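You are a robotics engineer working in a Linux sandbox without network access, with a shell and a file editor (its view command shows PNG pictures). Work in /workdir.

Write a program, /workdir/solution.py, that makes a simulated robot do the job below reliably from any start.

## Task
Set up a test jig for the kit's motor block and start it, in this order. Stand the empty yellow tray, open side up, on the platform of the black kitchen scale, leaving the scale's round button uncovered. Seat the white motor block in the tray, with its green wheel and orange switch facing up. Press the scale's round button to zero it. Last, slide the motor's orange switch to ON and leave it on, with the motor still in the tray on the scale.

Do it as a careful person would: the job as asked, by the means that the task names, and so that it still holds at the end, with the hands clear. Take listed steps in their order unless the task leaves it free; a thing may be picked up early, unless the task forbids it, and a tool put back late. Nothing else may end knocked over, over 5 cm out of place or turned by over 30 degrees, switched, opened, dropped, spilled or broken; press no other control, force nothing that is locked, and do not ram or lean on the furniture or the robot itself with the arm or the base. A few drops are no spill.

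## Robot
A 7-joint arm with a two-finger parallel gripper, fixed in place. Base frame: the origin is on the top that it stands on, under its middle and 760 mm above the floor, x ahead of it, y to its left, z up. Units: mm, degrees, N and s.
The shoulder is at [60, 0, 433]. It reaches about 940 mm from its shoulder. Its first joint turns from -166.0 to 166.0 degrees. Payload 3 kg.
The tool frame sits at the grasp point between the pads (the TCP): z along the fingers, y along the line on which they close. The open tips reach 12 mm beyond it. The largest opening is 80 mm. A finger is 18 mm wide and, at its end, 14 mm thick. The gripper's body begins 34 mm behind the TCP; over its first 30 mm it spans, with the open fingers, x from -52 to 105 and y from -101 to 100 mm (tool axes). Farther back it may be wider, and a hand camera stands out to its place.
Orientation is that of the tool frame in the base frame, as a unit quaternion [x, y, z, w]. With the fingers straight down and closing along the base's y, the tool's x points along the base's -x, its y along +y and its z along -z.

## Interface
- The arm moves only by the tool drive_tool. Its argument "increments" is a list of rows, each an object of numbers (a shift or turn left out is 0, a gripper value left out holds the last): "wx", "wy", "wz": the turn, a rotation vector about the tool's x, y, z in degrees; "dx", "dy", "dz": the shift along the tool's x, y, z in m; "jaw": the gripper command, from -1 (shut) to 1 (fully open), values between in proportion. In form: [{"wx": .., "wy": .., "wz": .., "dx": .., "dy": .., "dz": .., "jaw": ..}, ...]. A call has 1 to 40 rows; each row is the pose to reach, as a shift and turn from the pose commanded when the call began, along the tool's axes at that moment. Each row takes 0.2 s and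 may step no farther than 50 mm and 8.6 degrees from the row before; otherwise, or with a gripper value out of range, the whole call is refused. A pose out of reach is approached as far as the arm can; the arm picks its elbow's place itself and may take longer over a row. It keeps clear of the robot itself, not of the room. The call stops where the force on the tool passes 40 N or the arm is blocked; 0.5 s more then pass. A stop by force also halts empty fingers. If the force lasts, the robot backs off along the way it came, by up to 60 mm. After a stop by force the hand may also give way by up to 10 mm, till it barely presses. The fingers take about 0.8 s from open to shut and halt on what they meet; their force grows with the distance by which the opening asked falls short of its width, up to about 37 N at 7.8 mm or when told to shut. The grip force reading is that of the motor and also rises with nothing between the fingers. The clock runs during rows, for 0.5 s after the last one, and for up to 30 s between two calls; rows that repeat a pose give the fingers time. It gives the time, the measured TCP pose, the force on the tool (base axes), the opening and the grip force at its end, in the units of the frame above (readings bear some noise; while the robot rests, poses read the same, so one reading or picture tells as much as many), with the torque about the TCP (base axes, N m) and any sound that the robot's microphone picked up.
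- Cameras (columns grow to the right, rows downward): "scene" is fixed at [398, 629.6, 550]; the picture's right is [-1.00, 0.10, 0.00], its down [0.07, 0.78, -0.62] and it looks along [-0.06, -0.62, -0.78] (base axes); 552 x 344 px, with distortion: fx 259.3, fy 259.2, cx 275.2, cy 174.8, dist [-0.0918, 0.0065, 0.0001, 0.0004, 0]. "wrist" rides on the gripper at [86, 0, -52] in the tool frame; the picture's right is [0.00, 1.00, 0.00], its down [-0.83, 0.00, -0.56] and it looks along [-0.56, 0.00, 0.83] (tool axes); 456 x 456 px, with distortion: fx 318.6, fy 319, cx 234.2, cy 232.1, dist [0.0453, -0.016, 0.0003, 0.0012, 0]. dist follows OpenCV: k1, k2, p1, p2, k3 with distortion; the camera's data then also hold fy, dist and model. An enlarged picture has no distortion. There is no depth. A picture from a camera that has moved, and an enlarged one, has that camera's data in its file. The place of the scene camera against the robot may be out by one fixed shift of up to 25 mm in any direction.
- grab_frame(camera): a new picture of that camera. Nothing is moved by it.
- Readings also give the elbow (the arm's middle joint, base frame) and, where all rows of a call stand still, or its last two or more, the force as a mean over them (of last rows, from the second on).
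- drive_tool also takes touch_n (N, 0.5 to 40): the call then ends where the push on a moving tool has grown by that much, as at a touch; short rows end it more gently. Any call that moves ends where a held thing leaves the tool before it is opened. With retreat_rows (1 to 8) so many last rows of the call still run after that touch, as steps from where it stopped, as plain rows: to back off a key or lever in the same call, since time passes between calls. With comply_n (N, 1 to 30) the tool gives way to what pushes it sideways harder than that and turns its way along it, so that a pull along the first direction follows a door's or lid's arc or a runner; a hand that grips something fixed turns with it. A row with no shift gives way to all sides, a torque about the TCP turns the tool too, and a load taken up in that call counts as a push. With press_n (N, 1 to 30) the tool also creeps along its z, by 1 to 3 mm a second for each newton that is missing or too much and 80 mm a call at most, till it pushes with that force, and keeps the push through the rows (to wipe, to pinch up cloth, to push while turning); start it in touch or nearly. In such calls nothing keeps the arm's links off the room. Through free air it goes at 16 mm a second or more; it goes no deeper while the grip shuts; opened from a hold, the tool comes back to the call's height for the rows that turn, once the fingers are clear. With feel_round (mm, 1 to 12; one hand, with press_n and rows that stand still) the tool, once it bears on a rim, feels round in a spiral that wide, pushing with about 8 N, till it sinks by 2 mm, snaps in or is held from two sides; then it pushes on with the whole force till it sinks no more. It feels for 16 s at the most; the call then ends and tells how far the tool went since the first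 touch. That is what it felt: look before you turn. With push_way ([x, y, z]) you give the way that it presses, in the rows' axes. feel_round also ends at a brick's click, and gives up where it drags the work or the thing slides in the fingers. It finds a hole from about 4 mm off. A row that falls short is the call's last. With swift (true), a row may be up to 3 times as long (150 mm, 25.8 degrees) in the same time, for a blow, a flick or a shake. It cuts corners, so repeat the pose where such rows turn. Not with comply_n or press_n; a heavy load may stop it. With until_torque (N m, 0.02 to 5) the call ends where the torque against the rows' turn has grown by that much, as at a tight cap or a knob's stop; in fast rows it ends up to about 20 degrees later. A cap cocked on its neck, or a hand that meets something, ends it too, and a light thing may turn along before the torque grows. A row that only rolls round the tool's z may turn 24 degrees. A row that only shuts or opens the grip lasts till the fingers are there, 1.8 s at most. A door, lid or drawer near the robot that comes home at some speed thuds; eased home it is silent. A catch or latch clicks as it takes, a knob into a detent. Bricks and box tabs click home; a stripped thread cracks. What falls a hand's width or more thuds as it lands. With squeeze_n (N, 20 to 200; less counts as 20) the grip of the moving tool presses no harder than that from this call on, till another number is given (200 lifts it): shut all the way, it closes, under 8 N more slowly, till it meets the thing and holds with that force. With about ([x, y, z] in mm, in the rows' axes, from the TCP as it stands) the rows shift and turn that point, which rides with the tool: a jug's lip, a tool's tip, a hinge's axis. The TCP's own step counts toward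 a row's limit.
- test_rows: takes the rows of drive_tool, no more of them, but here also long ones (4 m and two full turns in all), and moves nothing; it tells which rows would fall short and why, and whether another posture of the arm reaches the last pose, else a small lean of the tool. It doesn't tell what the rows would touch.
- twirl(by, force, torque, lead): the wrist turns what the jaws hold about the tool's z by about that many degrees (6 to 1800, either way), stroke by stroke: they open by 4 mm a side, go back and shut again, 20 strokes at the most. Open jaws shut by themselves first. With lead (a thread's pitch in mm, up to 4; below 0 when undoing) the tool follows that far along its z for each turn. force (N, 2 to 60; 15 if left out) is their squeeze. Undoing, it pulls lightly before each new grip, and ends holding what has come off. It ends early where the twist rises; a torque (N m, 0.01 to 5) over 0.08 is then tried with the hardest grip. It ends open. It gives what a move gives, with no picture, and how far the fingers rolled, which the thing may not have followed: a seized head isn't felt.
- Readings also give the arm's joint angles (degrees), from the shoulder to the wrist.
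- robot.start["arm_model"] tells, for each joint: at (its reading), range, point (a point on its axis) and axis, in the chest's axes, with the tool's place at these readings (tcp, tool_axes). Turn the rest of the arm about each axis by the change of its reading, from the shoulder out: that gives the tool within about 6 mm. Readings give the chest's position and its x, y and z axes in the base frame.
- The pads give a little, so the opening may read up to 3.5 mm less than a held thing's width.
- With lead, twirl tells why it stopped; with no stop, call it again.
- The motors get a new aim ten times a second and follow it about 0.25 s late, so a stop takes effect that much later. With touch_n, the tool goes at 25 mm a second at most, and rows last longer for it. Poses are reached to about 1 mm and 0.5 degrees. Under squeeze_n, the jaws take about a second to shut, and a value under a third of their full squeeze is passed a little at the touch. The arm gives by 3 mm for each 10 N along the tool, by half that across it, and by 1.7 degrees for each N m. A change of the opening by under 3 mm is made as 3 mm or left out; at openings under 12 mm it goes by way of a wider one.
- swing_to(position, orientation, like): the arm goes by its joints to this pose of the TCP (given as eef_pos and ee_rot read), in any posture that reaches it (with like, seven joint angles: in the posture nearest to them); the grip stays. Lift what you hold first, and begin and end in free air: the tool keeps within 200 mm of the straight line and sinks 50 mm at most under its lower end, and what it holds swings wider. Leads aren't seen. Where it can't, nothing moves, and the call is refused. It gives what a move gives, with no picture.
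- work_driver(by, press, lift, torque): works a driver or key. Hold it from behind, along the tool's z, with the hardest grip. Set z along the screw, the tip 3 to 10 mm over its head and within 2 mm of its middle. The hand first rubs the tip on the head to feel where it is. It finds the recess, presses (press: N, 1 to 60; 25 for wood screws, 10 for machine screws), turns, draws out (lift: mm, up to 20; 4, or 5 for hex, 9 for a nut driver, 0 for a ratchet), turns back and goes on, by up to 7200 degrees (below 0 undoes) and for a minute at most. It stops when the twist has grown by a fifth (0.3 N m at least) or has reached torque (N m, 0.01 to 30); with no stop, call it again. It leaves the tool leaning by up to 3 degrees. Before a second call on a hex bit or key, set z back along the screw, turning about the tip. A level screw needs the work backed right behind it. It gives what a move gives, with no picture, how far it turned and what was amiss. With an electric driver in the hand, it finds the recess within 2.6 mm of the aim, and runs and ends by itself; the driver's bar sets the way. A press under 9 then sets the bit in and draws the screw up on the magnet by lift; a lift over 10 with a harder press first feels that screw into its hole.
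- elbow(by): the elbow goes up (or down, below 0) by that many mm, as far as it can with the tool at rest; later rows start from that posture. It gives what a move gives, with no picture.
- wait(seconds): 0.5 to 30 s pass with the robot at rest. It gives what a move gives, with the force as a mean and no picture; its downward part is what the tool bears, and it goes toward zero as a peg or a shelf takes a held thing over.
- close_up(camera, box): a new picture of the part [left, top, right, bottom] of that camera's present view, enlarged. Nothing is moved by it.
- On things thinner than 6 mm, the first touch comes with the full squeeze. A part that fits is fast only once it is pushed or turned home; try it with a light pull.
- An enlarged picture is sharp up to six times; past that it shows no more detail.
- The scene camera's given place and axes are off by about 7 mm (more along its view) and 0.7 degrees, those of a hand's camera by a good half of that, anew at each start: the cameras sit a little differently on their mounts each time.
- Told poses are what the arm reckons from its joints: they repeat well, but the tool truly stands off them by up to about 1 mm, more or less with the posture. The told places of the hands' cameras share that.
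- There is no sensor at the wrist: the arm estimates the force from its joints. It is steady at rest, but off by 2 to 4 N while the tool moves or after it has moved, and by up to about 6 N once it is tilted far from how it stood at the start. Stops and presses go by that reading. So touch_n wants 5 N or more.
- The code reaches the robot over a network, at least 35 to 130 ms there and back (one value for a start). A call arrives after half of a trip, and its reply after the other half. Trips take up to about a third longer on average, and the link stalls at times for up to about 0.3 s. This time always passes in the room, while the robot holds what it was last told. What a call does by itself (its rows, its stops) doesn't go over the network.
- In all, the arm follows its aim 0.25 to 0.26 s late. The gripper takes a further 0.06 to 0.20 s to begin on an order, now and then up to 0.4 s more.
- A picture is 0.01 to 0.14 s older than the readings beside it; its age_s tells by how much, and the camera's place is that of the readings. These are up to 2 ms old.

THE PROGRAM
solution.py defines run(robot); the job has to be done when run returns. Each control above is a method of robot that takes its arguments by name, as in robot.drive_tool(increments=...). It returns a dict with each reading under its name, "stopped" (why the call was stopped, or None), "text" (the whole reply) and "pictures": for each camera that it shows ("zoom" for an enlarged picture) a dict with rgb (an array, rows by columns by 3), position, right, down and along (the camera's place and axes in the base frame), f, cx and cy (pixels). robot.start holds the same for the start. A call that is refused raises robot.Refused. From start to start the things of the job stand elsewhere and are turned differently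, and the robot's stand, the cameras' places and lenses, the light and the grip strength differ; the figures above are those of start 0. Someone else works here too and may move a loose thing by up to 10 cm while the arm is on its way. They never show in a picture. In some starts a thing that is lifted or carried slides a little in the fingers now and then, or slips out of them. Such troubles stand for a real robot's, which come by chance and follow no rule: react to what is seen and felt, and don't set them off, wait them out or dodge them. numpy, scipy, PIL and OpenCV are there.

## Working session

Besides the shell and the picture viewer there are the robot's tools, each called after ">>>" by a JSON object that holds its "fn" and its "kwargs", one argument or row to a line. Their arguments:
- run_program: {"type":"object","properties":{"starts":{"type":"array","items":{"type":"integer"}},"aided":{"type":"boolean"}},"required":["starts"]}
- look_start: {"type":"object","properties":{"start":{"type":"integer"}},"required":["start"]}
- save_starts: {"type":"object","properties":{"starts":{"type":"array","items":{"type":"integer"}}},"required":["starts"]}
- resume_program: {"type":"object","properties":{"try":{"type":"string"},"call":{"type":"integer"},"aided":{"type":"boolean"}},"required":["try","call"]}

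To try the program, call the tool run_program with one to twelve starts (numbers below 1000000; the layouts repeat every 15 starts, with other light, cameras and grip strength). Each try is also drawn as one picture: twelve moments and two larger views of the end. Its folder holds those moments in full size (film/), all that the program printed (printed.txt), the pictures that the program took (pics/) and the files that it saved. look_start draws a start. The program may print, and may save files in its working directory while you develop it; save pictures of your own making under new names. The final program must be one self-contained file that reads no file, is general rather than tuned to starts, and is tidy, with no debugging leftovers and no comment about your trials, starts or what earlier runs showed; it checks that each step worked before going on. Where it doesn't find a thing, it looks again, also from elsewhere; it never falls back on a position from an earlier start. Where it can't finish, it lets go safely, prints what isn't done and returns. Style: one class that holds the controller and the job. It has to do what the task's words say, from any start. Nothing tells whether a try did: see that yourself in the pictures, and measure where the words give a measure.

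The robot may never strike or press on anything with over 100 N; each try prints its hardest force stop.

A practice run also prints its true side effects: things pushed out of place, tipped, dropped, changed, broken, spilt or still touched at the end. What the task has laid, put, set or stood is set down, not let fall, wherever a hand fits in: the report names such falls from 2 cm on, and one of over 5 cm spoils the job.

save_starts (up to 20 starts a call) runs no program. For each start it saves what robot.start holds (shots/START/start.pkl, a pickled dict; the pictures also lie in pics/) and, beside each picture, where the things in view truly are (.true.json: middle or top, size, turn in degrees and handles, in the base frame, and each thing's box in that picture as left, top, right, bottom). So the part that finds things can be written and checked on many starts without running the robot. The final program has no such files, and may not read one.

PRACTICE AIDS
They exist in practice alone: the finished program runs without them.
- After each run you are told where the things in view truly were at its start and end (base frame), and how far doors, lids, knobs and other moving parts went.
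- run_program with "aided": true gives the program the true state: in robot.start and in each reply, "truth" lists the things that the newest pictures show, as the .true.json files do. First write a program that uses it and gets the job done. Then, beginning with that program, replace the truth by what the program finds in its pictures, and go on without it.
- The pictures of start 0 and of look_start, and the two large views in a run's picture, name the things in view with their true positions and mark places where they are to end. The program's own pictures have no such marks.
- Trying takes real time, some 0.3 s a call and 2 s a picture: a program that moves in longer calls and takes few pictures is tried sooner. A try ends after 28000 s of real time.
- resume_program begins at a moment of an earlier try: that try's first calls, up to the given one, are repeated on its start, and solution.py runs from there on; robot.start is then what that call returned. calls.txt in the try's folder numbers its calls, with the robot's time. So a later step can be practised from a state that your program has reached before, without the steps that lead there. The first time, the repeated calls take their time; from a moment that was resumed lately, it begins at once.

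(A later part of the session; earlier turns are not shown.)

```bash
cd /workdir; wc -l dev/vis.py dev/job.py; cat dev/vis.py
```

```text
  359 dev/vis.py
  641 dev/job.py
 1000 total
"""Sets up and starts the motor test jig: tray on the scale, motor in the tray, tare, switch on.

Lengths are in mm and angles in degrees. The pose of a thing is the array
[x, y, z, roll, pitch, yaw, slide]: the middle of its foot in the base frame, its turn,
and the travel of its sliding part. A view is a picture together with its camera's data.
"""
import itertools

import cv2
import numpy as np
from scipy.spatial.transform import Rotation

UP = np.array([0.0, 0.0, 1.0])


# ---------------------------------------------------------------- geometry

def level(angle):
    """The horizontal unit vector with this heading."""
    return np.array([np.cos(np.radians(angle)), np.sin(np.radians(angle)), 0.0])


def wrap(angle, low=-180.0):
    return (angle - low) % 360.0 + low


def turn(vector):
    return Rotation.from_rotvec(vector, degrees=True).as_matrix()


def axes_of(pose):
    return Rotation.from_euler("xyz", pose[3:6], degrees=True).as_matrix()


def upright(place, yaw):
    return np.array([place[0], place[1], place[2], 0.0, 0.0, yaw, 0.0])


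def to_base(pose, points):
    return np.asarray(points, float) @ axes_of(pose).T + pose[:3]


def to_local(pose, points):
    return (np.asarray(points, float) - pose[:3]) @ axes_of(pose)


def ring(length, width, z, radius=0.0, at=(0.0, 0.0)):
    """The corners of a level rounded rectangle."""
    points = []
    for quarter, (sx, sy) in enumerate(((1, 1), (-1, 1), (-1, -1), (1, -1))):
        corner = np.array([at[0] + sx * (length / 2 - radius), at[1] + sy * (width / 2 - radius), z])
        for angle in np.linspace(0, 90, 7 if radius else 1):
            points.append(corner + radius * level(90 * quarter + angle))
    return np.array(points)


def prism(length, width, bottom, top, radius=0.0, at=(0.0, 0.0)):
    return np.vstack([ring(length, width, z, radius, at) for z in (bottom, top)])


def ramp(value, low, high):
    return np.clip((value - low) / (high - low), 0.0, 1.0)


# ---------------------------------------------------------------- the things
# "parts" are convex solids, each hiding those before it, with the mix of red, green and
# blue that is higher inside its outline than outside, and whether the part slides.
# "patches" are level areas (colour, outline, hole, share of the area with that colour).

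SCALE_TOP, PAN_MIDDLE = 18.0, (0.0, 18.0)
BUTTON, DISPLAY, DISPLAY_SIZE = (55.0, -86.0, 21.0), (0.0, -86.6), (60.7, 24.6)
TRAY_FLOOR, TRAY_WALL = 4.0, 58.0
MOTOR_WIDTH, MOTOR_TOP = 48.0, 32.0
SWITCH_OFF, SWITCH_TRAVEL, SWITCH_LENGTH = -28.0, 12.0, 8.0

SCALE = {
    "name": "scale",
    "solid": prism(170, 220, 0, SCALE_TOP, 18),
    "parts": [(prism(168.5, 218.8, 12.4, SCALE_TOP, 18), (-1, 0, 1), False),
              (ring(*DISPLAY_SIZE, SCALE_TOP, at=DISPLAY), (0, 0.5, 0), False)],
    "patches": [("grey", ring(160, 210, SCALE_TOP, 14), ring(170, 128, SCALE_TOP, at=PAN_MIDDLE), 1.0),
                ("coloured", ring(204, 254, SCALE_TOP, 30), ring(180, 230, SCALE_TOP, 20), 0.9),
                ("pale", ring(57, 21, SCALE_TOP, at=DISPLAY), None, 0.7)],
    "grid": 4.0, "period": 360,
}
TRAY = {
    "name": "tray",
    "solid": prism(170, 120, 0, 28, 12),
    "parts": [(np.vstack([ring(166, 116, 1, 9), prism(170, 120, 12, 27, 12)]), (-0.4, 1.0, -0.6), False)],
    "patches": [("yellow", ring(164, 114, 27, 12), ring(130, 80, 27), 1.0),
                ("other", ring(210, 160, 20, 25), ring(182, 132, 20, 15), 0.9)],
    "grid": 4.0, "period": 180, "width": (0.8, 9.0), "release": 24.0,
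}
MOTOR = {
    "name": "motor",
    "solid": np.vstack([prism(80, 63, 0, 8), prism(80, 48, 8, MOTOR_TOP), ring(24, 24, 46, 12, (20, 0))]),
    "parts": [(prism(80, MOTOR_WIDTH, 12, 31), (0, 0, 0.8), False),
              (prism(24, 24, 38.5, 45.8, 12, (20, 0)), (-0.6, 0, 0), False),
              (prism(SWITCH_LENGTH, 11, MOTOR_TOP, 39.3, 1, (SWITCH_OFF, 0)), (0.25, 0, -0.75), True)],
    "patches": [("pale", ring(38, 46, MOTOR_TOP, at=(-20, 0)), ring(30, 16, MOTOR_TOP, at=(-22, 0)), 0.9),
                ("pale", ring(38, 46, MOTOR_TOP, at=(20, 0)), ring(30, 30, MOTOR_TOP, 15, (20, 0)), 0.9),
                ("green", ring(20, 20, 45, 10, (20, 0)), None, 0.7),
                ("orange", ring(22, 11, 38, at=(SWITCH_OFF + SWITCH_TRAVEL / 2, 0)), None, 0.3)],
    "grid": 2.5, "period": 360, "width": (42.0, 56.0), "release": 60.0,
}

# How far each number of a pose is expected to lie from its first guess.
RESTING = np.array([30, 30, 0.3, 0.1, 0.1, 20, 0.1])
CLOSE = np.array([4, 4, 0.3, 0.1, 0.1, 3, 0.1])
UNSURE = np.array([30, 30, 10, 1, 1, 20, 0.1])
TILTED = np.array([30, 30, 8, 15, 15, 20, 0.1])
MOUNT_SPREAD = np.array([4, 4, 6, 0.4, 0.4, 0.4, 0.7])


# ---------------------------------------------------------------- vision

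def make_view(picture, mount):
    """mount: the camera's shift and turn from its told place, and its focal length's error in per cent."""
    view = {"rgb": cv2.GaussianBlur(picture["rgb"].astype(np.float32), (0, 0), 0.6),
            "told": (np.array(picture["position"], float),
                     np.array([picture[k] for k in ("right", "down", "along")], float),
                     np.array([picture["f"], picture.get("fy", picture["f"])])),
            "centre": np.array([picture["cx"], picture["cy"]]),
            "dist": picture.get("dist", np.zeros(5)),
            "free": np.ones(picture["rgb"].shape[:2], np.uint8)}
    return remount(view, mount)


def remount(view, mount):
    eye, axes, focal = view["told"]
    return dict(view, eye=eye + mount[:3] @ axes, axes=turn(mount[3:6]).T @ axes, focal=focal * (1 + mount[6] / 100))


def project(view, points):
    """Pixels of base-frame points; what lies beside or behind the camera lands far outside."""
    q = (points - view["eye"]) @ view["axes"].T
    xy = q[..., :2] / np.maximum(q[..., 2:], 1e-3)
    x, y = xy[..., 0], xy[..., 1]
    k1, k2, p1, p2, k3 = view["dist"]
    r2 = np.minimum(x * x + y * y, 2.0)
    bend = np.stack([2 * p1 * x * y + p2 * (r2 + 2 * x * x), 2 * p2 * x * y + p1 * (r2 + 2 * y * y)], -1)
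    xy = xy * (1 + r2 * (k1 + r2 * (k2 + r2 * k3)))[..., None] + bend * (r2 < 2.0)[..., None]
    return np.clip(xy * view["focal"] + view["centre"], -3000, 3000)


def sample(image, pixels, border=cv2.BORDER_CONSTANT):
    pixels = pixels.astype(np.float32)
    return cv2.remap(image, pixels[..., 0], pixels[..., 1], cv2.INTER_LINEAR, borderMode=border)


def mask_out(view, points, margin):
    """Marks the part of the picture that this convex solid covers as telling nothing."""
    ahead = (points - view["eye"]) @ view["axes"][2] > 5
    if ahead.sum() >= 3:
        hull = cv2.convexHull(project(view, points[ahead]).astype(np.int32))
        view["free"] = view["free"].copy()
        cv2.fillConvexPoly(view["free"], hull, 0)
        cv2.polylines(view["free"], [hull], True, 0, 2 * margin)


def colours(rgb):
    """For each colour name, how well each pixel fits it, from 0 to 1."""
    r, g, b = np.moveaxis(rgb + 4.0, -1, 0)
    high, low = np.maximum(np.maximum(r, g), b), np.minimum(np.minimum(r, g), b)
    grey = 1 - ramp((high - low) / (high + 10), 0.25, 0.42)
    yellow = ramp(g / r, 0.66, 0.75) * ramp(r / g, 0.9, 1.0) * (1 - ramp(b / g, 0.55, 0.7))
    return {"grey": grey, "coloured": 1 - grey, "yellow": yellow, "other": 1 - yellow,
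            "pale": grey * ramp(g, 75, 110),
            "green": ramp(g / r, 1.03, 1.15) * ramp(g / b, 0.88, 0.98),
            "orange": ramp(r / g, 1.3, 1.6) * ramp(r / b, 1.6, 2.2) * ramp(r, 90, 130),
            "wood": ramp(r / g, 1.2, 1.35) * ramp(r / b, 1.35, 1.7)}


def spot(view, thing, z, middle, span):
    """Rough poses of a thing that stands at height z within span of middle, by its colours."""
    step = thing["grid"]
    rim = int(np.abs(thing["solid"][:, :2]).max() * 1.6 / step)
    ticks = np.arange(-int(span / step) - rim, int(span / step) + rim + 1) * step
    xs, ys = np.meshgrid(middle[0] + ticks, middle[1] + ticks)
    yaws = np.arange(0, thing["period"], 10)
    score = np.tile(np.hypot(xs - middle[0], ys - middle[1]) <= span, (len(yaws), 1, 1)).astype(np.float32)
    for colour, outline, hole, share in thing["patches"]:
        pixels = project(view, np.stack([xs, ys, np.full_like(xs, z + outline[0, 2])], -1))
        seen = sample(view["free"], pixels).astype(np.float32)
        fitting = colours(sample(view["rgb"], pixels))[colour] * seen + 0.5 * share * (1 - seen)
        for k, yaw in enumerate(yaws):
            kernel = np.zeros((2 * rim + 1, 2 * rim + 1), np.float32)
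            for shape, value in ((outline, 1), (hole, 0)):
                if shape is not None:
                    corners = (shape @ turn(yaw * UP).T)[:, :2] / step + rim
                    cv2.fillConvexPoly(kernel, np.round(corners * 16).astype(np.int32), value, shift=4)
            mean = cv2.filter2D(fitting.astype(np.float32), -1, kernel / kernel.sum())
            score[k] *= 0.1 + 0.9 * np.minimum(mean / share, 1.0 + 0.1 * mean)
    found = []
    while len(found) < 6 and score.max() > 0.3:
        k, row, column = np.unravel_index(score.argmax(), score.shape)
        found.append(upright((xs[row, column], ys[row, column], z), yaws[k]))
        alike = np.abs(wrap((yaws - yaws[k]) * 360 / thing["period"])) <= 30
        score[alike] *= np.hypot(xs - xs[row, column], ys - ys[row, column]) > 7 * step
    return found


def silhouette(view, points):
    """The outline of a convex solid as the camera sees it: indices, and a test for being inside it."""
    rays = points - view["eye"]
    toward = -UP if rays[:, 2].max() < -20 else rays.mean(0)
    facing = Rotation.align_vectors([toward], [-UP])[0].as_matrix() if toward[:2].any() else np.eye(3)

    def flatten(p):
        q = (p - view["eye"]) @ facing
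        return q[:, :2] / np.maximum(-q[:, 2:], 5.0)

    flat = flatten(points)
    order = cv2.convexHull(flat.astype(np.float32), returnPoints=False)[:, 0]
    sides = np.roll(flat[order], -1, 0) - flat[order]
    outward = np.column_stack([sides[:, 1], -sides[:, 0]]) / (np.linalg.norm(sides, axis=1)[:, None] + 1e-12)
    return order, lambda p: ((flatten(p)[:, None] - flat[order]) * outward).sum(-1).max(1) < 0.008


def trace(view, thing, pose, reach, hiding=()):
    """Looks for a thing's edges within reach of where this pose puts them.

    Gives a row for each outline point in view: the point in the thing's axes (3), whether it
    slides, its part, its pixel (2), the outward normal (2), the edge's offset in pixels along
    that, the edge's strength from 0 to 1, and pixels per mm.
    """
    covers = [silhouette(view, solid)[1] for solid in hiding]
    rows = []
    for index, (shape, mix, slides) in reversed(list(enumerate(thing["parts"]))):
        shift = np.array([slides * pose[6], 0, 0])
        order, inside = silhouette(view, to_base(pose, shape + shift))
        loop = shape[np.append(order, order[0])]
        run = np.append(0, np.cumsum(np.linalg.norm(np.diff(loop, axis=0), axis=1)))
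        marks = np.linspace(0, run[-1], int(np.clip(run[-1] / 2.5, 30, 160)), endpoint=False) + 0.3
        local, onward = (np.column_stack([np.interp(m, run, c) for c in loop.T]) for m in (marks, marks + 0.2))
        points = to_base(pose, local + shift)
        pixels = project(view, points)
        along = project(view, to_base(pose, onward + shift)) - pixels
        along /= np.linalg.norm(along, axis=1)[:, None] + 1e-9
        normals = np.column_stack([-along[:, 1], along[:, 0]])
        zoom = view["focal"][0] / np.linalg.norm(points - view["eye"], axis=1)
        probe = pixels[:, None] + normals[:, None] * np.array([-4, 0, 4])[:, None]
        shown = sample(view["free"], probe).min(1) > 0
        for cover in covers:
            shown &= ~cover(points)
        covers.append(inside)
        if not shown.any():
            continue
        local, pixels, along, normals, zoom = (a[shown] for a in (local, pixels, along, normals, zoom))
        width = np.clip(reach * zoom, 2.5, 45)[:, None]
        offsets = np.arange(-np.ceil(width.max()) - 2, np.ceil(width.max()) + 2.1, 0.5)
        line = pixels[:, None] + normals[:, None] * offsets[:, None]
        shade = view["rgb"] @ np.array(mix, np.float32)
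        profile = np.mean([sample(shade, line + k * along[:, None], cv2.BORDER_REPLICATE) for k in (-1.5, 0, 1.5)], 0)
        drop = (profile[:, :-4] - profile[:, 4:]) * sample(view["free"], line)[:, 2:-2]
        offsets = offsets[2:-2]
        peak = (drop[:, 1:-1] >= drop[:, :-2]) & (drop[:, 1:-1] > drop[:, 2:])
        merit = np.sqrt(np.maximum(drop[:, 1:-1], 0)) * peak * np.maximum(1 - (offsets[1:-1] / width / 1.2) ** 2, 0)
        k, n = merit.argmax(1) + 1, np.arange(len(pixels))
        before, top, after = drop[n, k - 1], drop[n, k], drop[n, k + 1]
        offset = offsets[k] + 0.25 * np.clip((before - after) / np.minimum(before - 2 * top + after, -1e-6), -1, 1)
        strength = ramp(top, 3, 10) * (merit.max(1) > 0)
        rows.append(np.column_stack([local, np.full(len(n), slides), np.full(len(n), index),
                                     pixels, normals, offset, strength, zoom]))
    return np.vstack(rows) if rows else np.zeros((0, 12))


def misfit(view, pose, edges):
    """How far, in pixels, each traced edge lies outside the outline at this pose."""
    pixels = project(view, to_base(pose, edges[:, :3] + np.outer(edges[:, 3] * pose[6], [1, 0, 0])))
    return ((edges[:, 5:7] - pixels) * edges[:, 7:9]).sum(1) + edges[:, 9]


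def settle(residuals, weights, tolerance, start, prior, spread):
    """Robust Gauss-Newton steps on the residuals, with a pull toward the prior values."""
    values = start.copy()
    slopes = np.column_stack([(residuals(values + 0.05 * e) - residuals(values - 0.05 * e)) / 0.1
                              for e in np.eye(len(values))])
    for _ in range(4):
        errors = residuals(values)
        w = 0.3 * weights / (1 + (errors / tolerance) ** 2) ** 2
        values -= np.linalg.solve((slopes.T * w) @ slopes + np.diag(spread ** -2.0),
                                  (slopes.T * w) @ errors + (values - prior) / spread ** 2)
    return values


def fit(view, thing, guess, spread, reach=12.0, hiding=()):
    """Moves a guessed pose onto the picture's edges.

    Gives the pose and, for each part, the share of its outline that fits (nan if it doesn't show).
    """
    pose = guess.copy()
    for now in np.append(np.geomspace(reach, 2.0, 6), 2.0):
        edges = trace(view, thing, pose, now, hiding)
        if len(edges) < 12:
            return guess.copy(), np.full(len(thing["parts"]), np.nan)
        pose = settle(lambda p: misfit(view, p, edges), edges[:, 10],
                      np.maximum(0.6 * now * edges[:, 11], 1.2), pose, guess, spread)
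    good = edges[:, 10] * (np.abs(misfit(view, pose, edges)) < np.maximum(1.3 * edges[:, 11], 1.3))
    shares = [good[edges[:, 4] == k] for k in range(len(thing["parts"]))]
    return pose, np.array([s.mean() if len(s) >= 8 else np.nan for s in shares])


def in_view(view, thing, pose):
    """The share of a thing's corners that the picture shows."""
    return sample(view["free"], project(view, to_base(pose, thing["solid"]))[None]).mean()


def rating(view, thing, pose, shares):
    """How sure it is, from 0 to 1, that a fitted pose is the thing's."""
    shares = np.nan_to_num(shares)
    return (shares.mean() + shares.min()) / 2 * min(1.0, 0.4 + 0.75 * in_view(view, thing, pose))


def fit_mount(views, thing, poses, mount):
    """Finds how the camera sits on the hand, from views of one thing and its pose in each."""
    edges = [trace(view, thing, pose, 2.5) for view, pose in zip(views, poses)]
    prior = np.append(upright((*poses[0][:2], 0.0), poses[0][5]), np.zeros(7))
    values = np.append(prior[:7], mount)

    def residuals(v):
        return np.concatenate([misfit(remount(view, v[7:]), v[:7], e) for view, e in zip(views, edges)])

    for tolerance in (20, 8, 3, 1.2):
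        values = settle(residuals, np.concatenate([e[:, 10] for e in edges]), tolerance,
                        values, prior, np.append(RESTING, MOUNT_SPREAD))
    return values[:7], values[7:], np.median(np.abs(residuals(values)))


def figures_width(view, scale):
    """How wide the writing on the scale's display is, or None where it can't be read."""
    xs, ys = np.meshgrid(np.arange(-27, 27.1, 0.5), np.arange(-9, 9.1, 0.5))
    pixels = project(view, to_base(scale, np.stack([xs + DISPLAY[0], ys + DISPLAY[1], np.full_like(xs, SCALE_TOP)], -1)))
    shade = sample(view["rgb"], pixels)[..., 1]
    ground = cv2.morphologyEx(shade, cv2.MORPH_CLOSE, np.ones((13, 13), np.uint8))
    columns = xs[0, (shade < 0.72 * ground).sum(0) >= 4]
    if sample(view["free"], pixels).mean() < 0.98 or len(columns) < 15:
        return None
    if (ground > 250).mean() > 0.1 or ground.min() < 0.6 * ground.max():
        return None
    return 2 * np.abs(columns).max()


def switch_travel(view, motor):
    """The motor's pose with its switch's travel measured, or None where the switch doesn't show."""
    spread = np.append(RESTING[:6], 4.0)
    tries = [fit(view, MOTOR, np.append(motor[:6], slide), spread, 4.0) for slide in np.linspace(0, SWITCH_TRAVEL, 4)]
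    pose, shares = max(tries, key=lambda t: np.nan_to_num(t[1][2]))
    return pose if np.nan_to_num(shares).min() > 0.55 else None


def finger_solids(opening):
    """The two fingers, as convex solids in the tool's axes."""
    solids = []
    for side in (1, -1):
        middle = side * (opening / 2 + 7)
        solids.append(prism(20, 15, -10, 13, at=(0, middle)))
        solids.append(np.vstack([ring(20, 15, -6, at=(0, middle)), ring(24, 28, -38, at=(0, middle + 9 * side))]))
    return solids
```

```bash
cd /workdir; head -c 29000 dev/job.py
```

```text
def bareness(view, points):
    """The share of these points at which the picture shows bare table."""
    pixels = project(view, points)[None]
    wood = colours(sample(view["rgb"], pixels))["wood"]
    return np.where(sample(view["free"], pixels) > 0, wood, 0.7).mean()


# ---------------------------------------------------------------- the hand
# A grip is (place, axes, opening, cost), with the tool's place and axes in the thing's own axes.

WRIST_BACK, WRIST_ASIDE = 207.0, 88.0
NEAREST, FARTHEST = 255.0, 712.0
TIP, TIP_HALF = 12.0, 9.0
HOVER = 115.0
STAND = (upright((-17.5, 50, 60), 0), (355, 350, 42))


def pointing_down(heading, lean=0.0):
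    """Tool axes with x along heading and the fingers down, then leant that far toward heading."""
    x = level(heading)
    return turn(-lean * level(heading + 90)) @ np.column_stack([x, np.cross(-UP, x), -UP])


def lattice(xs, ys, zs):
    return np.array(list(itertools.product(xs, ys, zs)), float)


def finger_points(opening):
    rows = [(z, opening / 2 + y) for z, thick in ((TIP, 14), (0, 14), (-10, 15), (-22, 22), (-34, 30)) for y in (0, thick)]
    return np.array([(x, side * y, z) for x in (-TIP_HALF, 0, TIP_HALF) for side in (1, -1) for z, y in rows])


BODY_POINTS = np.vstack([lattice(np.linspace(-40, 52, 7), np.linspace(-101, 101, 13), (-34, -60, -90)),
                         lattice((65, 85, 105), (-30, 0, 30), (-34, -60, -90))])


def clearance(points, boxes):
    """The least distance from the points to the boxes, each (pose of its foot, size); below 0 inside."""
    least = np.inf
    for pose, size in boxes:
        half = np.array(size) / 2
        out = np.abs(to_local(pose, points) - half[2] * UP) - half
        least = min(least, (np.linalg.norm(np.maximum(out, 0), axis=1) + np.minimum(out.max(1), 0)).min())
    return least


def boxes_of(thing, pose):
    def box(place, size):
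        return np.append(to_base(pose, place), pose[3:]), size

    if thing is TRAY:
        return ([box((0, side * TRAY_WALL, 0), (170, 5, 28)) for side in (1, -1)]
                + [box((side * 83, 0, 0), (5, 120, 28)) for side in (1, -1)])
    if thing is MOTOR:
        return [box((0, 0, 0), (80, 63, 9)), box((0, 0, 0), (80, MOTOR_WIDTH, MOTOR_TOP)),
                box((20, 0, 0), (24, 24, 46)), box((SWITCH_OFF, 0, 0), (8, 11, 40))]
    return [box((0, 0, 0), (170, 220, SCALE_TOP))]


def tool_at(pose, grip):
    return to_base(pose, grip[0]), axes_of(pose) @ grip[1]


def tray_grips():
    """Pinches on the tray's walls, best in the middle of a long one."""
    grips = []
    for side, flip, (opening, tight) in itertools.product((1, -1), (0, 180), ((34, 0.0), (20, 0.4))):
        for along in (0, -25, 25):
            grips.append((np.array([along, side * TRAY_WALL, 23.0]), pointing_down(flip), opening, tight + abs(along) / 25))
        grips.append((np.array([side * 83.0, 0, 23.0]), pointing_down(90 + flip), opening, tight + 3))
    return grips


def motor_grips():
    """Grips from above across the motor's body."""
    return [(np.array([along, 0, 25.0]), pointing_down(flip), opening, (76 - opening) / 20 + abs(along) / 12)
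            for flip in (0, 180) for opening in (76, 68, 60) for along in (0, -12, 12)]


def stretched_grips():
    """Leaning and skewed grips across the motor's body, for where the arm can't reach it from above."""
    grips = []
    for end, side, skew, roll, lean, back in itertools.product(
            (0, 180), (1, -1), range(0, 31, 5), (0, 4, 8, 12), range(0, 43, 3), (0, 10, 20, 27)):
        if skew <= 10 or back <= 20:
            heading = end + side * skew
            cost = (lean / 30) ** 2 + (skew / 15) ** 2 + (roll / 7) ** 2 + (back / 20) ** 2
            place = (25.0 + roll / 6) * UP - back * level(end)
            for axes, low_camera in ((pointing_down(heading, lean), 0), (pointing_down(heading + 180, -lean), lean / 15)):
                grips.append((place, turn(side * roll * level(heading)) @ axes, 80, cost + low_camera))
    return grips


class Trouble(Exception):
    """The job can't go on."""


class MotorJig:
    """Drives the arm, keeps track of the three things and does the job."""

    def __init__(self, robot):
        self.robot = robot
        self.state = robot.start
        self.shoulder = np.array(robot.start["chest position"]) + robot.start["arm_model"]["point"][1]
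        camera = robot.start["pictures"]["wrist"]
        self.camera_place = (camera["position"] - self.place) @ self.axes
        self.camera_aim = (camera["along"] - 0.08 * camera["down"]) @ self.axes
        self.mount = np.zeros(7)
        self.calibrated = False
        self.poses = {}
        self.wide_views = {}
        self.dropped = set()
        self.doubted = set()
        self.obstacles = []
        self.holding = False
        self.to_do = ["tray on the scale", "motor in the tray", "scale zeroed", "motor switched on"]

    # ------------------------------------------------------------ moving

    @property
    def place(self):
        return np.array(self.state["eef_pos"], float)

    @property
    def axes(self):
        return Rotation.from_quat(self.state["ee_rot"]).as_matrix()

    def bearing(self, place):
        return np.degrees(np.arctan2(place[1] - self.shoulder[1], place[0] - self.shoulder[0]))

    def radius(self, place):
        return np.hypot(*(place[:2] - self.shoulder[:2]))

    def to_polar(self, place, axes):
        """Radius, bearing, height, wrist roll (0 with the camera on the robot's side) and lean of the tool."""
        axis = np.cross(-UP, axes[:, 2])
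        lean = axis / (np.linalg.norm(axis) + 1e-12) * np.degrees(np.arccos(np.clip(-axes[2, 2], -1, 1)))
        x = turn(-lean) @ axes[:, 0]
        bearing = self.bearing(place)
        roll = wrap(np.degrees(np.arctan2(x[1], x[0])) - bearing - 180, -135)
        return np.array([self.radius(place), bearing, place[2], roll, lean[0], lean[1]])

    def from_polar(self, polar):
        radius, bearing, z, roll = polar[:4]
        place = self.shoulder * [1, 1, 0] + radius * level(bearing) + z * UP
        return place, turn([polar[4], polar[5], 0]) @ pointing_down(bearing + 180 + roll)

    def span(self, place, axes):
        """How far the wrist is from the shoulder with the tool at this pose."""
        offset = place - self.shoulder
        along = offset @ axes[:, 2]
        return np.hypot(np.linalg.norm(offset - along * axes[:, 2]) - WRIST_ASIDE, along - WRIST_BACK)

    def move(self, place, axes=None, step=40.0, opening=None, **feel):
        """Moves the tool round the shoulder to a pose; gives why it was stopped, or None."""
        axes = self.axes if axes is None else axes
        start, end = self.to_polar(self.place, self.axes), self.to_polar(place, axes)
        change = end - start
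        length = np.linalg.norm([change[0], np.radians(change[1]) * max(start[0], end[0]), change[2]])
        angle = np.hypot(change[1] + change[3], np.linalg.norm(change[4:]))
        count = int(np.ceil(max(length / step, angle / 6.5, 1)))
        path = [self.from_polar(start + change * k / count) for k in range(1, count + 1)]
        for first in range(0, count, 40):
            rows = []
            for there, turned in path[first:first + 40]:
                shift = (there - self.place) @ self.axes / 1000
                twist = Rotation.from_matrix(self.axes.T @ turned).as_rotvec(degrees=True)
                rows.append(dict(zip(("dx", "dy", "dz", "wx", "wy", "wz"), map(float, (*shift, *twist)))))
                if opening is not None:
                    rows[-1]["jaw"] = float(opening / 40 - 1)
            self.state = self.robot.drive_tool(increments=rows, **feel)
            if self.state["stopped"]:
                return self.state["stopped"]
        twist = np.degrees(Rotation.from_matrix(self.axes.T @ axes).magnitude())
        return "fell short" if np.linalg.norm(self.place - place) > 5 or twist > 4 else None

    def jaws(self, opening):
        if abs(self.state["grip_width"] - opening) > 1.5 or opening == 0:
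            self.state = self.robot.drive_tool(increments=[{"jaw": float(opening / 40 - 1)}] * 2)

    def travel(self, place, axes, opening=None):
        """Takes the empty hand to a pose, over the top of what stands on the table."""
        self.back_off()
        lifted = place + max(HOVER - place[2], 0) * UP
        stopped = self.move(lifted, axes, opening=opening)
        if self.place[2] > HOVER + 30 and (stopped or abs(self.state["joint angles"][2]) > 50):
            self.straighten(lifted, axes)
            stopped = self.move(lifted, axes, opening=opening)
        if not stopped and lifted[2] > place[2]:
            stopped = self.move(place, axes, step=25)
        return stopped

    def back_off(self):
        """Raises the hand to the height at which it travels."""
        if self.place[2] < HOVER - 10:
            self.move(self.place + (HOVER - self.place[2]) * UP, step=20)

    def straighten(self, place, axes):
        """Brings the arm to this pose with its elbow up."""
        _, bearing, _, roll = self.to_polar(place, axes)[:4]
        try:
            self.state = self.robot.swing_to(position=place.tolist(),
                                             orientation=Rotation.from_matrix(axes).as_quat().tolist(),
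                                             like=[float(bearing), 15.0, 0.0, 125.0, 0.0, 45.0, float(-roll)])
        except self.robot.Refused:
            pass

    def strain(self, place, axes, opening, carried=None):
        """The cost of a tool pose: infinite out of reach, high near the wrist's stops or near anything."""
        if self.span(place, axes) > FARTHEST:
            return np.inf
        boxes = [STAND] + self.obstacles
        for thing in (SCALE, TRAY, MOTOR):
            if thing is not carried and thing["name"] in self.poses:
                boxes += boxes_of(thing, self.poses[thing["name"]])
        hand = np.vstack([finger_points(opening), BODY_POINTS]) @ axes.T + place
        room = min(clearance(hand, boxes), hand[:, 2].min())
        off_middle = abs(self.to_polar(place, axes)[3] - 45)
        return off_middle / 300 + max(off_middle - 140, 0) / 2 + max(10 - room, 0) / 10 + max(3 - room, 0) * 2

    # ------------------------------------------------------------ seeing

    def view_of(self, picture):
        view = make_view(picture, self.mount)
        for solid in finger_solids(self.state["grip_width"]):
            mask_out(view, solid @ self.axes.T + self.place, 6)
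        return view

    def snap(self):
        return self.view_of(self.robot.grab_frame(camera="wrist")["pictures"]["wrist"])

    def look_at(self, target, roll=0.0, distance=280.0, lean=8.0):
        """Takes a picture of a point from the reachable pose that is nearest to the one asked for."""
        options = []
        for leant, far in itertools.product(range(-30, 41, 2), distance * np.array([0.85, 1.0, 1.15, 1.3])):
            axes = pointing_down(self.bearing(target) + 180 + roll, leant)
            place = target - axes @ (far * self.camera_aim + self.camera_place)
            span = self.span(place, axes)
            unfit = max(span - FARTHEST + 15, NEAREST + 45 - span, HOVER + 25 - place[2], place[2] - 310, 0)
            options.append((10 * unfit + abs(leant - lean) + abs(far - distance) / 4, place, axes))
        _, place, axes = min(options, key=lambda option: option[0])
        self.travel(place, axes, opening=80)
        return self.snap()

    def floor_under(self, thing, place):
        """The height at which a thing would rest at this place."""
        if thing is MOTOR and "tray" in self.poses and np.all(np.abs(to_local(self.poses["tray"], place)[:2]) < (85, 60)):
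            return self.poses["tray"][2] + TRAY_FLOOR
        if thing is not SCALE and "scale" in self.poses and np.all(np.abs(to_local(self.poses["scale"], place)[:2]) < (85, 110)):
            return SCALE_TOP
        return 0.0

    def recognise(self, view, thing, middle, span, rough=False):
        """The best fitting pose of a thing near middle, and its score from 0 to 1."""
        if thing is SCALE and "tray" in self.poses and self.poses["tray"][2] > SCALE_TOP / 2:
            view = dict(view)
            mask_out(view, to_base(self.poses["tray"], TRAY["solid"]), 4)
        best, best_score = None, 0.0
        guesses = spot(view, thing, self.floor_under(thing, middle), middle, span)
        spreads = [RESTING] if self.calibrated and not rough else [UNSURE]
        if self.calibrated and not rough and thing is not SCALE:
            spreads.append(TILTED)
        for spread in spreads:
            for guess in guesses:
                guess[2] = self.floor_under(thing, guess[:3])
                pose, shares = fit(view, thing, guess, spread, 14.0)
                score = rating(view, thing, pose, shares) - 0.12 * (spread is TILTED)
                if score > best_score:
                    best, best_score = pose, score
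                if best_score > 0.88:
                    return best, best_score
        return best, best_score

    def notice(self, view, middle, span):
        """Notes where any of the things that are still missing show in a view."""
        for thing in (TRAY, SCALE, MOTOR):
            if thing["name"] not in self.poses:
                pose, score = self.recognise(view, thing, middle, span, rough=True)
                if score > 0.56:
                    self.poses[thing["name"]] = upright((*pose[:2], self.floor_under(thing, pose[:3])), pose[5])

    def measure(self, thing):
        """Measures a thing from close by, starting where it was last seen; False if it isn't there."""
        name = thing["name"]
        for roll, distance in ((0, 280), (0, 340), (80, 300), (-60, 300)):
            last = self.poses[name][:3]
            view = self.look_at(last + 20 * UP, roll, distance * (0.85 if thing is MOTOR else 1.1))
            pose, score = self.recognise(view, thing, last, 170)
            if score > 0.5:
                self.poses[name] = pose
            if score > 0.7 and in_view(view, thing, pose) > 0.8:
                self.wide_views[name] = view
                self.doubted.discard(name)
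                return True
        del self.poses[name]
        return False

    def search(self, thing):
        """Measures a thing; where it is missing, scans the table outward from the other things."""
        name = thing["name"]
        near = self.poses[name][:3] if name in self.poses else np.mean(
            [pose[:3] for pose in self.poses.values()] or [self.place * [1, 1, 0]], axis=0)
        if name in self.poses and self.measure(thing):
            return True
        spots = [self.shoulder * [1, 1, 0] + radius * level(self.bearing(near) + aside)
                 for radius, sides in ((430, (0, -40, 40, -75, 75)), (760, (0, -25, 25, -50, 50))) for aside in sides]
        spots = sorted((s for s in spots if abs(self.bearing(s)) < 115), key=lambda s: np.linalg.norm(s - near))
        for roll, target in itertools.product((0, 70), spots):
            self.notice(self.look_at(target, roll, 360), target, 330)
            if name in self.poses and self.measure(thing):
                return True
        return False

    def locate(self, thing):
        if not self.search(thing):
            raise Trouble(f"the {thing['name']} is not to be found")
        return self.poses[thing["name"]]

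    def follow(self, thing, view, limit=5.0):
        """Updates a thing's pose from a view; False if it no longer is where it was, None if it can't be told."""
        old = self.poses[thing["name"]]
        pose, shares = fit(view, thing, old, CLOSE, 6.0)
        if np.isnan(shares[0]):
            return None
        if shares[0] < 0.55 or np.linalg.norm(pose[:3] - old[:3]) > limit or abs(pose[5] - old[5]) > limit:
            return False
        self.poses[thing["name"]] = pose
        return True

    def calibrate(self):
        """Looks at the scale from three sides to learn how the camera sits on the hand."""
        for shift in (0, -25, 15):
            scale = self.locate(SCALE)
            views, poses = [self.wide_views["scale"]], [scale]
            for roll, distance in ((90 + shift, 270), (165 + shift, 240)):
                view = self.look_at(scale[:3] * [1, 1, 0] + SCALE_TOP * UP, roll, distance, lean=18)
                pose, shares = fit(view, SCALE, scale, UNSURE, 18.0)
                if shares[0] > 0.55:
                    views.append(view)
                    poses.append(pose)
            if len(views) == 3:
                pose, mount, error = fit_mount(views, SCALE, poses, self.mount)
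                if error < 0.6 and np.all(np.abs(mount) < 4 * MOUNT_SPREAD):
                    self.poses["scale"], self.mount, self.calibrated = pose, mount, True
                    return
        raise Trouble("the views of the scale don't agree")

    # ------------------------------------------------------------ picking and placing

    def choose(self, thing, grips, goals):
        """The cheapest grip with one of the goals, each (pose, cost); None if the arm can reach none."""
        pose, best, least = self.poses[thing["name"]], None, 30.0
        for grip in sorted(grips, key=lambda g: g[3]):
            if grip[3] >= least:
                break
            place, axes = tool_at(pose, grip)
            cost = grip[3] + self.strain(place, axes, grip[2])
            if cost < least and pose[2] < TRAY_FLOOR:
                tips = lattice((-10, 0, 10), grip[2] / 2 + np.array([2, 8, 15]), [TIP])
                feet = (np.vstack([tips, tips * [1, -1, 1]]) @ axes.T + place) * [1, 1, 0]
                outside = feet[np.abs(to_local(pose, feet)[:, :2] / thing["solid"][:, :2].max(0)).max(1) > 1]
                if len(outside):
                    cost += 2 * (1 - bareness(self.wide_views[thing["name"]], outside + 5 * UP))
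            for goal, extra in goals if cost < least else ():
                total = cost + extra + self.strain(*tool_at(goal, grip), thing["release"], thing)
                if total < least:
                    best, least = (grip, goal), total
        return best

    def grasp(self, thing, grip):
        """Comes down on a thing in stages, checking at each that it is still there, and grips it."""
        name = thing["name"]
        for back in (110.0, 45.0, 0.0):
            place, axes = tool_at(self.poses[name], grip)
            place = place + back * UP
            if back > 100:
                stopped = self.travel(place, axes, opening=grip[2])
            elif back:
                stopped = self.move(place, axes, step=20)
            else:
                stopped = self.move(place, axes, step=6, touch_n=7) and np.linalg.norm(self.place - place) > 4
            there = self.follow(thing, self.snap())
            if stopped and there and not back:
                self.obstacles += [(upright(tip - 6 * UP, 0), (16, 16, 8)) for tip in
                                   np.array([[0, side * (grip[2] / 2 + 7), TIP] for side in (1, -1)]) @ axes.T + self.place]
            if stopped or not there:
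                print(f"The {name} has moved." if not there else f"The way to the {name} is blocked.")
                return False
        self.jaws(0)
        if not thing["width"][0] < self.state["grip_width"] < thing["width"][1]:
            print(f"The grip on the {name} failed.")
            self.jaws(grip[2])
            return False
        self.holding = True
        return True

    def carry_height(self, thing, goal):
        """The height of a thing's foot at which it clears all that lies on the way to its goal."""
        start = self.poses[thing["name"]]
        way = start[:3] + np.linspace(0, 1, 12)[:, None] * (goal[:3] - start[:3])
        top = max(start[2] + np.abs(start[3:5]).max() / 2, 8.0)
        for other in (SCALE, TRAY, MOTOR):
            pose = self.poses.get(other["name"])
            if other is not thing and pose is not None:
                gap = clearance(way, [(pose - 100 * np.append(UP, np.zeros(4)), (*2 * other["solid"][:, :2].max(0), 300))])
                if gap < np.linalg.norm(thing["solid"][:, :2], axis=1).max() + 25:
                    top = max(top, to_base(pose, other["solid"])[:, 2].max())
        return top + 13

    def held_pose(self, grip):
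        axes = self.axes @ grip[1].T
        return np.array([*(self.place - axes @ grip[0]), *Rotation.from_matrix(axes).as_euler("xyz", degrees=True), 0.0])

    def lost(self, thing, grip):
        """Whether a carried thing has left the fingers."""
        if self.state["grip_width"] > thing["width"][0] and "left the tool" not in (self.state["stopped"] or ""):
            return False
        print(f"The {thing['name']} slipped out of the fingers.")
        pose = self.held_pose(grip)
        self.poses[thing["name"]] = upright((*pose[:2], self.floor_under(thing, pose[:3])), pose[5])
        self.dropped.add(thing["name"])
        self.holding = False
        self.jaws(thing["release"])
        return True

    def transfer(self, thing, grip, goal, support=None):
        """Takes a thing to a goal pose and sets it down there; False if that didn't go as planned."""
        name = thing["name"]
        if not self.grasp(thing, grip):
            return False
        origin = self.poses[name].copy()
        height = self.carry_height(thing, goal)
        for destination in (goal, origin):
            place, axes = tool_at(destination, grip)
            over = place + (height - destination[2]) * UP
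            lift = max(height - self.held_pose(grip)[2], 0)
            stopped = self.move(self.place + lift * UP, step=10) or self.move(over, axes, step=25)
            if self.lost(thing, grip):
                return False
            if stopped:
                continue
            if support is not None and destination is goal:
                view = self.snap()
                mask_out(view, to_base(self.held_pose(grip), thing["solid"]), 8)
                if self.follow(support, view, limit=8.0) is False:
                    print(f"The {support['name']} has moved.")
                    self.doubted.add(support["name"])
                    continue
            self.move(place - 5 * UP, axes, step=3, touch_n=6)
            if self.place[2] > place[2] + 4 and not self.lost(thing, grip):
                self.move(place - 5 * UP, axes, step=3, touch_n=6)
            if not self.holding or self.lost(thing, grip):
                return False
            if self.place[2] < place[2] + 16:
                self.jaws(max(thing["release"], grip[2] * (support is None)))
                self.holding = False
                self.poses[name] = destination.copy()
                self.dropped.discard(name)
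                self.obstacles = []
                self.back_off()
                return destination is goal
        raise Trouble(f"the {name} can't be set down")

    # ------------------------------------------------------------ the steps

    def tray_is_placed(self):
        tray, scale = self.poses["tray"], self.poses["scale"]
        off = to_local(scale, tray[:3]) - (*PAN_MIDDLE, SCALE_TOP)
        return (np.all(np.abs(off) < (12, 12, 4)) and abs(wrap(2 * (tray[5] - scale[5]))) < 16
                and np.abs(tray[3:5]).max() < 4 and "tray" not in self.dropped)

    def motor_is_seated(self):
        foot = to_local(self.poses["tray"], to_base(self.poses["motor"], ring(80, 63, 0)))
        return np.all(np.abs(foot - TRAY_FLOOR * UP) < (77, 52, 4)) and "motor" not in self.dropped

    def check_scale(self, view):
        """Brings the scale's pose up to date, from this view if it can."""
        view = dict(view)
        mask_out(view, to_base(self.poses["tray"], TRAY["solid"]), 4)
        if not self.follow(SCALE, view):
            self.locate(SCALE)

    def place_tray(self):
        for _ in range(12):
            if "scale" in self.doubted:
                self.locate(SCALE)
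            if self.locate(TRAY)[2] > TRAY_FLOOR:
                self.check_scale(self.wide_views["tray"])
            if self.tray_is_placed():
                return
            scale = self.poses["scale"]
            middle = to_base(scale, (*PAN_MIDDLE, SCALE_TOP))
            plan = self.choose(TRAY, tray_grips(), [(upright(middle, scale[5] + end), 0.0) for end in (0, 180)])
            if plan is None:
                raise Trouble("the tray can't be reached")
            self.transfer(TRAY, *plan, support=SCALE)
        raise Trouble("the tray doesn't stay on the scale")

    def resting_places(self):
        """Poses on the bare table, nearer the robot, at which the motor can be set down for a new grip."""
        motor = self.poses["motor"]
        inward = -level(self.bearing(motor[:3]))
        start = motor[:3] + max(self.radius(motor[:3]) - 720, 30) * inward
        goals = []
        for ahead, aside in itertools.product((0, 30, 60), (0, -30, 30, -60, 60)):
            goal = upright(start * [1, 1, 0] + ahead * inward + aside * np.cross(UP, inward), motor[5])
            ground = to_base(goal, lattice(np.linspace(-55, 55, 8), np.linspace(-55, 55, 8), [0]))
            ground = ground[np.linalg.norm(ground - motor[:3], axis=1) > 55]
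            cost = 20 * (1 - bareness(self.wide_views["motor"], ground)) + ahead / 100 + abs(aside) / 100
            if clearance(ground + 5 * UP, boxes_of(SCALE, self.poses["scale"])) > 10:
                goals.append((goal, cost))
        least = min((cost for _, cost in goals), default=0.0)
        return [(goal, cost - least) for goal, cost in sorted(goals, key=lambda g: g[1])[:5]]

    def draw_motor_nearer(self):
        """Pulls the motor toward the robot with the fingertips on its top; False if they can't reach that."""
        motor = self.poses["motor"]
        knobs = boxes_of(MOTOR, motor)[2:]
        options = []
        for inset in (12, 9, 6, 4, 2):
            top = lattice(np.linspace(inset - 40, 40 - inset, 9), np.linspace(inset - 24, 24 - inset, 5), [MOTOR_TOP])
            wheel = ring(24 - 2 * inset, 24 - 2 * inset, 46, 12 - inset, (20, 0))
            for index, point in enumerate(to_base(motor, np.vstack([top, wheel]))):
                for lean in (20, 32, 43):
                    axes = pointing_down(self.bearing(point), lean)
                    place = point - axes @ (-TIP_HALF, 0, TIP)
                    tips = lattice((-9, -3, 3, 9), np.linspace(-14, 14, 5), (TIP, 0)) @ axes.T + place
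                    if self.span(place, axes) < FARTHEST + 5 and (index >= len(top) or clearance(tips, knobs) > 1):
                        options.append((lean / 20 + self.radius(point) / 50 - inset, place, axes))
        if not options:
            return False
        _, place, axes = min(options, key=lambda option: option[0])
        inward = -level(self.bearing(place))
        if not self.travel(place + 40 * UP, axes, opening=0) and self.follow(MOTOR, self.snap()):
            self.move(place - 4 * UP, axes, step=3, touch_n=6)
            if abs(self.place[2] - place[2]) < 5:
                self.move(self.place + 50 * inward, step=4, press_n=6, push_way=(-UP @ self.axes).tolist())
        return True

    def seat_motor(self):
        for _ in range(16):
            self.locate(MOTOR)
            if self.motor_is_seated():
                return
            tray = self.poses["tray"]
            middle = to_base(tray, TRAY_FLOOR * UP)
            plan = self.choose(MOTOR, motor_grips(), [(upright(middle, tray[5] + end), 0.0) for end in (0, 180)])
            if plan is not None:
                self.transfer(MOTOR, *plan, support=TRAY)
                if "tray" in self.doubted:
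                    self.place_tray()
                continue
            plan = self.choose(MOTOR, stretched_grips(), self.resting_places())
            if plan is not None:
                self.transfer(MOTOR, *plan)
            elif not self.draw_motor_nearer():
                raise Trouble("the motor can't be reached")
        raise Trouble("the motor doesn't stay in the tray")

    def display_shows_zero(self):
        """True or False; None if the display can't be read from any side."""
        for roll, lean in ((0, 8), (60, 0), (-50, 0), (120, 25)):
            view = self.look_at(to_base(self.poses["scale"], (0, -55, SCALE_TOP)), roll, 260, lean)
            self.check_scale(view)
            width = figures_width(view, self.poses["scale"])
            if width is not None:
                return width < 35
        return None

    def zero_scale(self):
        self.display_shows_zero()
        for force in (8, 10, 14, 18):
            place = to_base(self.poses["scale"], BUTTON) + TIP * UP
            axes = min((pointing_down(heading) for heading in range(0, 360, 10)), key=lambda a: self.strain(place, a, 0))
            if self.travel(place + (HOVER - place[2]) * UP, axes, opening=0) or self.move(place + 14 * UP, axes, step=20):
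                continue
            self.move(place - 6 * UP, ax
```

```bash
cd /workdir; tail -c +29001 dev/job.py; cat dev/build.sh dev/tail.py dev/lg.sh
```

```text
es, step=1.5, touch_n=force)
            clicked = "click" in str(self.state.get("heard"))
            self.move(place + 20 * UP, axes, step=10)
            zero = self.display_shows_zero()
            if zero or (zero is None and clicked):
                return
        raise Trouble("the scale doesn't go to zero")

    def read_switch(self):
        """Measures the motor in the tray and gives how far its switch has travelled."""
        for roll in (0, 70, -50, 140):
            view = self.look_at(to_base(self.poses["motor"], MOTOR_TOP * UP), roll, 200, 15)
            pose = switch_travel(view, self.poses["motor"])
            if pose is not None:
                self.poses["motor"] = pose
                return pose[6]
        raise Trouble("the switch can't be seen")

    def switch_on(self):
        for beyond in (2.5, 3.5, 5.0, 6.0, None):
            slide = self.read_switch()
            if slide > SWITCH_TRAVEL - 1.2:
                return
            if beyond is None:
                raise Trouble("the switch doesn't stay at ON")
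            motor = self.poses["motor"]
            behind = SWITCH_OFF - SWITCH_LENGTH / 2 - TIP_HALF
            start, end = to_base(motor, [(behind + x, 0, MOTOR_TOP + TIP + 2.5) for x in (slide - 6, SWITCH_TRAVEL + beyond)])
            axes = min((pointing_down(motor[5] + flip) for flip in (0, 180)), key=lambda a: self.strain(start, a, 0))
            if self.travel(start + (HOVER - start[2]) * UP, axes, opening=0) or self.move(start + 14 * UP, axes, step=15):
                continue
            self.move(start, axes, step=3, touch_n=6)
            if self.place[2] < start[2] + 2:
                self.move(end, axes, step=2, touch_n=15)
                self.move(self.place - 3 * level(motor[5]) + 3 * UP, step=3)

    # ------------------------------------------------------------ the job

    def let_go(self):
        """Sets down whatever is held and takes the hand clear."""
        if self.holding:
            self.move(self.place * [1, 1, 0] + 20 * UP, step=4, touch_n=6)
            self.jaws(min(self.state["grip_width"] + 16, 80))
        self.back_off()

    def run(self):
        try:
            pictures = self.robot.start["pictures"]
            ahead = self.shoulder * [1, 1, 0] + 550 * level(self.bearing(self.place))
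            self.notice(self.view_of(pictures["wrist"]), ahead, 400)
            self.notice(make_view(pictures["scene"], np.zeros(7)), ahead, 650)
            self.calibrate()
            self.search(MOTOR)
            for step in (self.place_tray, self.seat_motor, self.zero_scale, self.switch_on):
                step()
                print("Done:", self.to_do.pop(0))
        except (Trouble, self.robot.Refused) as trouble:
            print(f"Stopped: {trouble}. Not done: {', '.join(self.to_do)}.")
            self.let_go()


def run(robot):
    MotorJig(robot).run()
cd /workdir; cat dev/vis.py dev/job.py > solution.py; [ "$1" = final ] || cat dev/tail.py >> solution.py; python3 -m pyflakes solution.py 2>/dev/null; cd /tmp; python3 -c "import sys; sys.path.insert(0,'/workdir'); import solution"


# dev logging
import time as _t, functools as _f
_log=open('log.txt','w',buffering=1); _d=[0]
np.set_printoptions(precision=1,suppress=True,linewidth=250)
def _s(x):
    if isinstance(x,dict): return x.get('name','view')
    if isinstance(x,np.ndarray): return str(x) if x.ndim==1 else 'R'
    if isinstance(x,(tuple,list)): return '('+','.join(map(_s,x))+')' if len(x)<6 else '[%d]'%len(x)
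    if isinstance(x,float): return '%.2f'%x
    if isinstance(x,str): return x[:22]+x[22:][8:24]
    return str(x)
def _wrap(n):
    f=getattr(MotorJig,n)
    def g(self,*a,**k):
        _d[0]+=1
        if n=='snap': _n[0]+=0
        try: r=f(self,*a,**k)
        finally: _d[0]-=1
        x=''
        if n in('move','jaws','straighten'): x='| t%.0f p%s w%.1f F%s q%s %s'%(self.state['t'],self.place,self.state['grip_width'],np.array(self.state['force']),np.round(self.state['joint angles']).astype(int),self.state.get('heard',''))
        if n=='follow': x=_s(self.poses[a[0]['name']])
        if n=='calibrate': x=_s(self.mount)
        print(' '*_d[0]+n,*map(_s,a),*[f'{q}={_s(v)}' for q,v in k.items()],'->',_s(r),x,file=_log)
        return r
    setattr(MotorJig,n,g)
_n=[0]
for _x in 'move jaws straighten snap recognise measure locate follow calibrate choose grasp carry_height transfer display_shows_zero read_switch resting_places draw_motor_nearer'.split(): _wrap(_x)
sed -E 's/ F\[[^]]*\]//; s/ +/ /g; s/choose (\w+) .* -> /choose \1 -> /; s/resting_places -> .*/resting_places/' /workdir/runs/$1/log.txt | grep -v 'snap\|measure'
```

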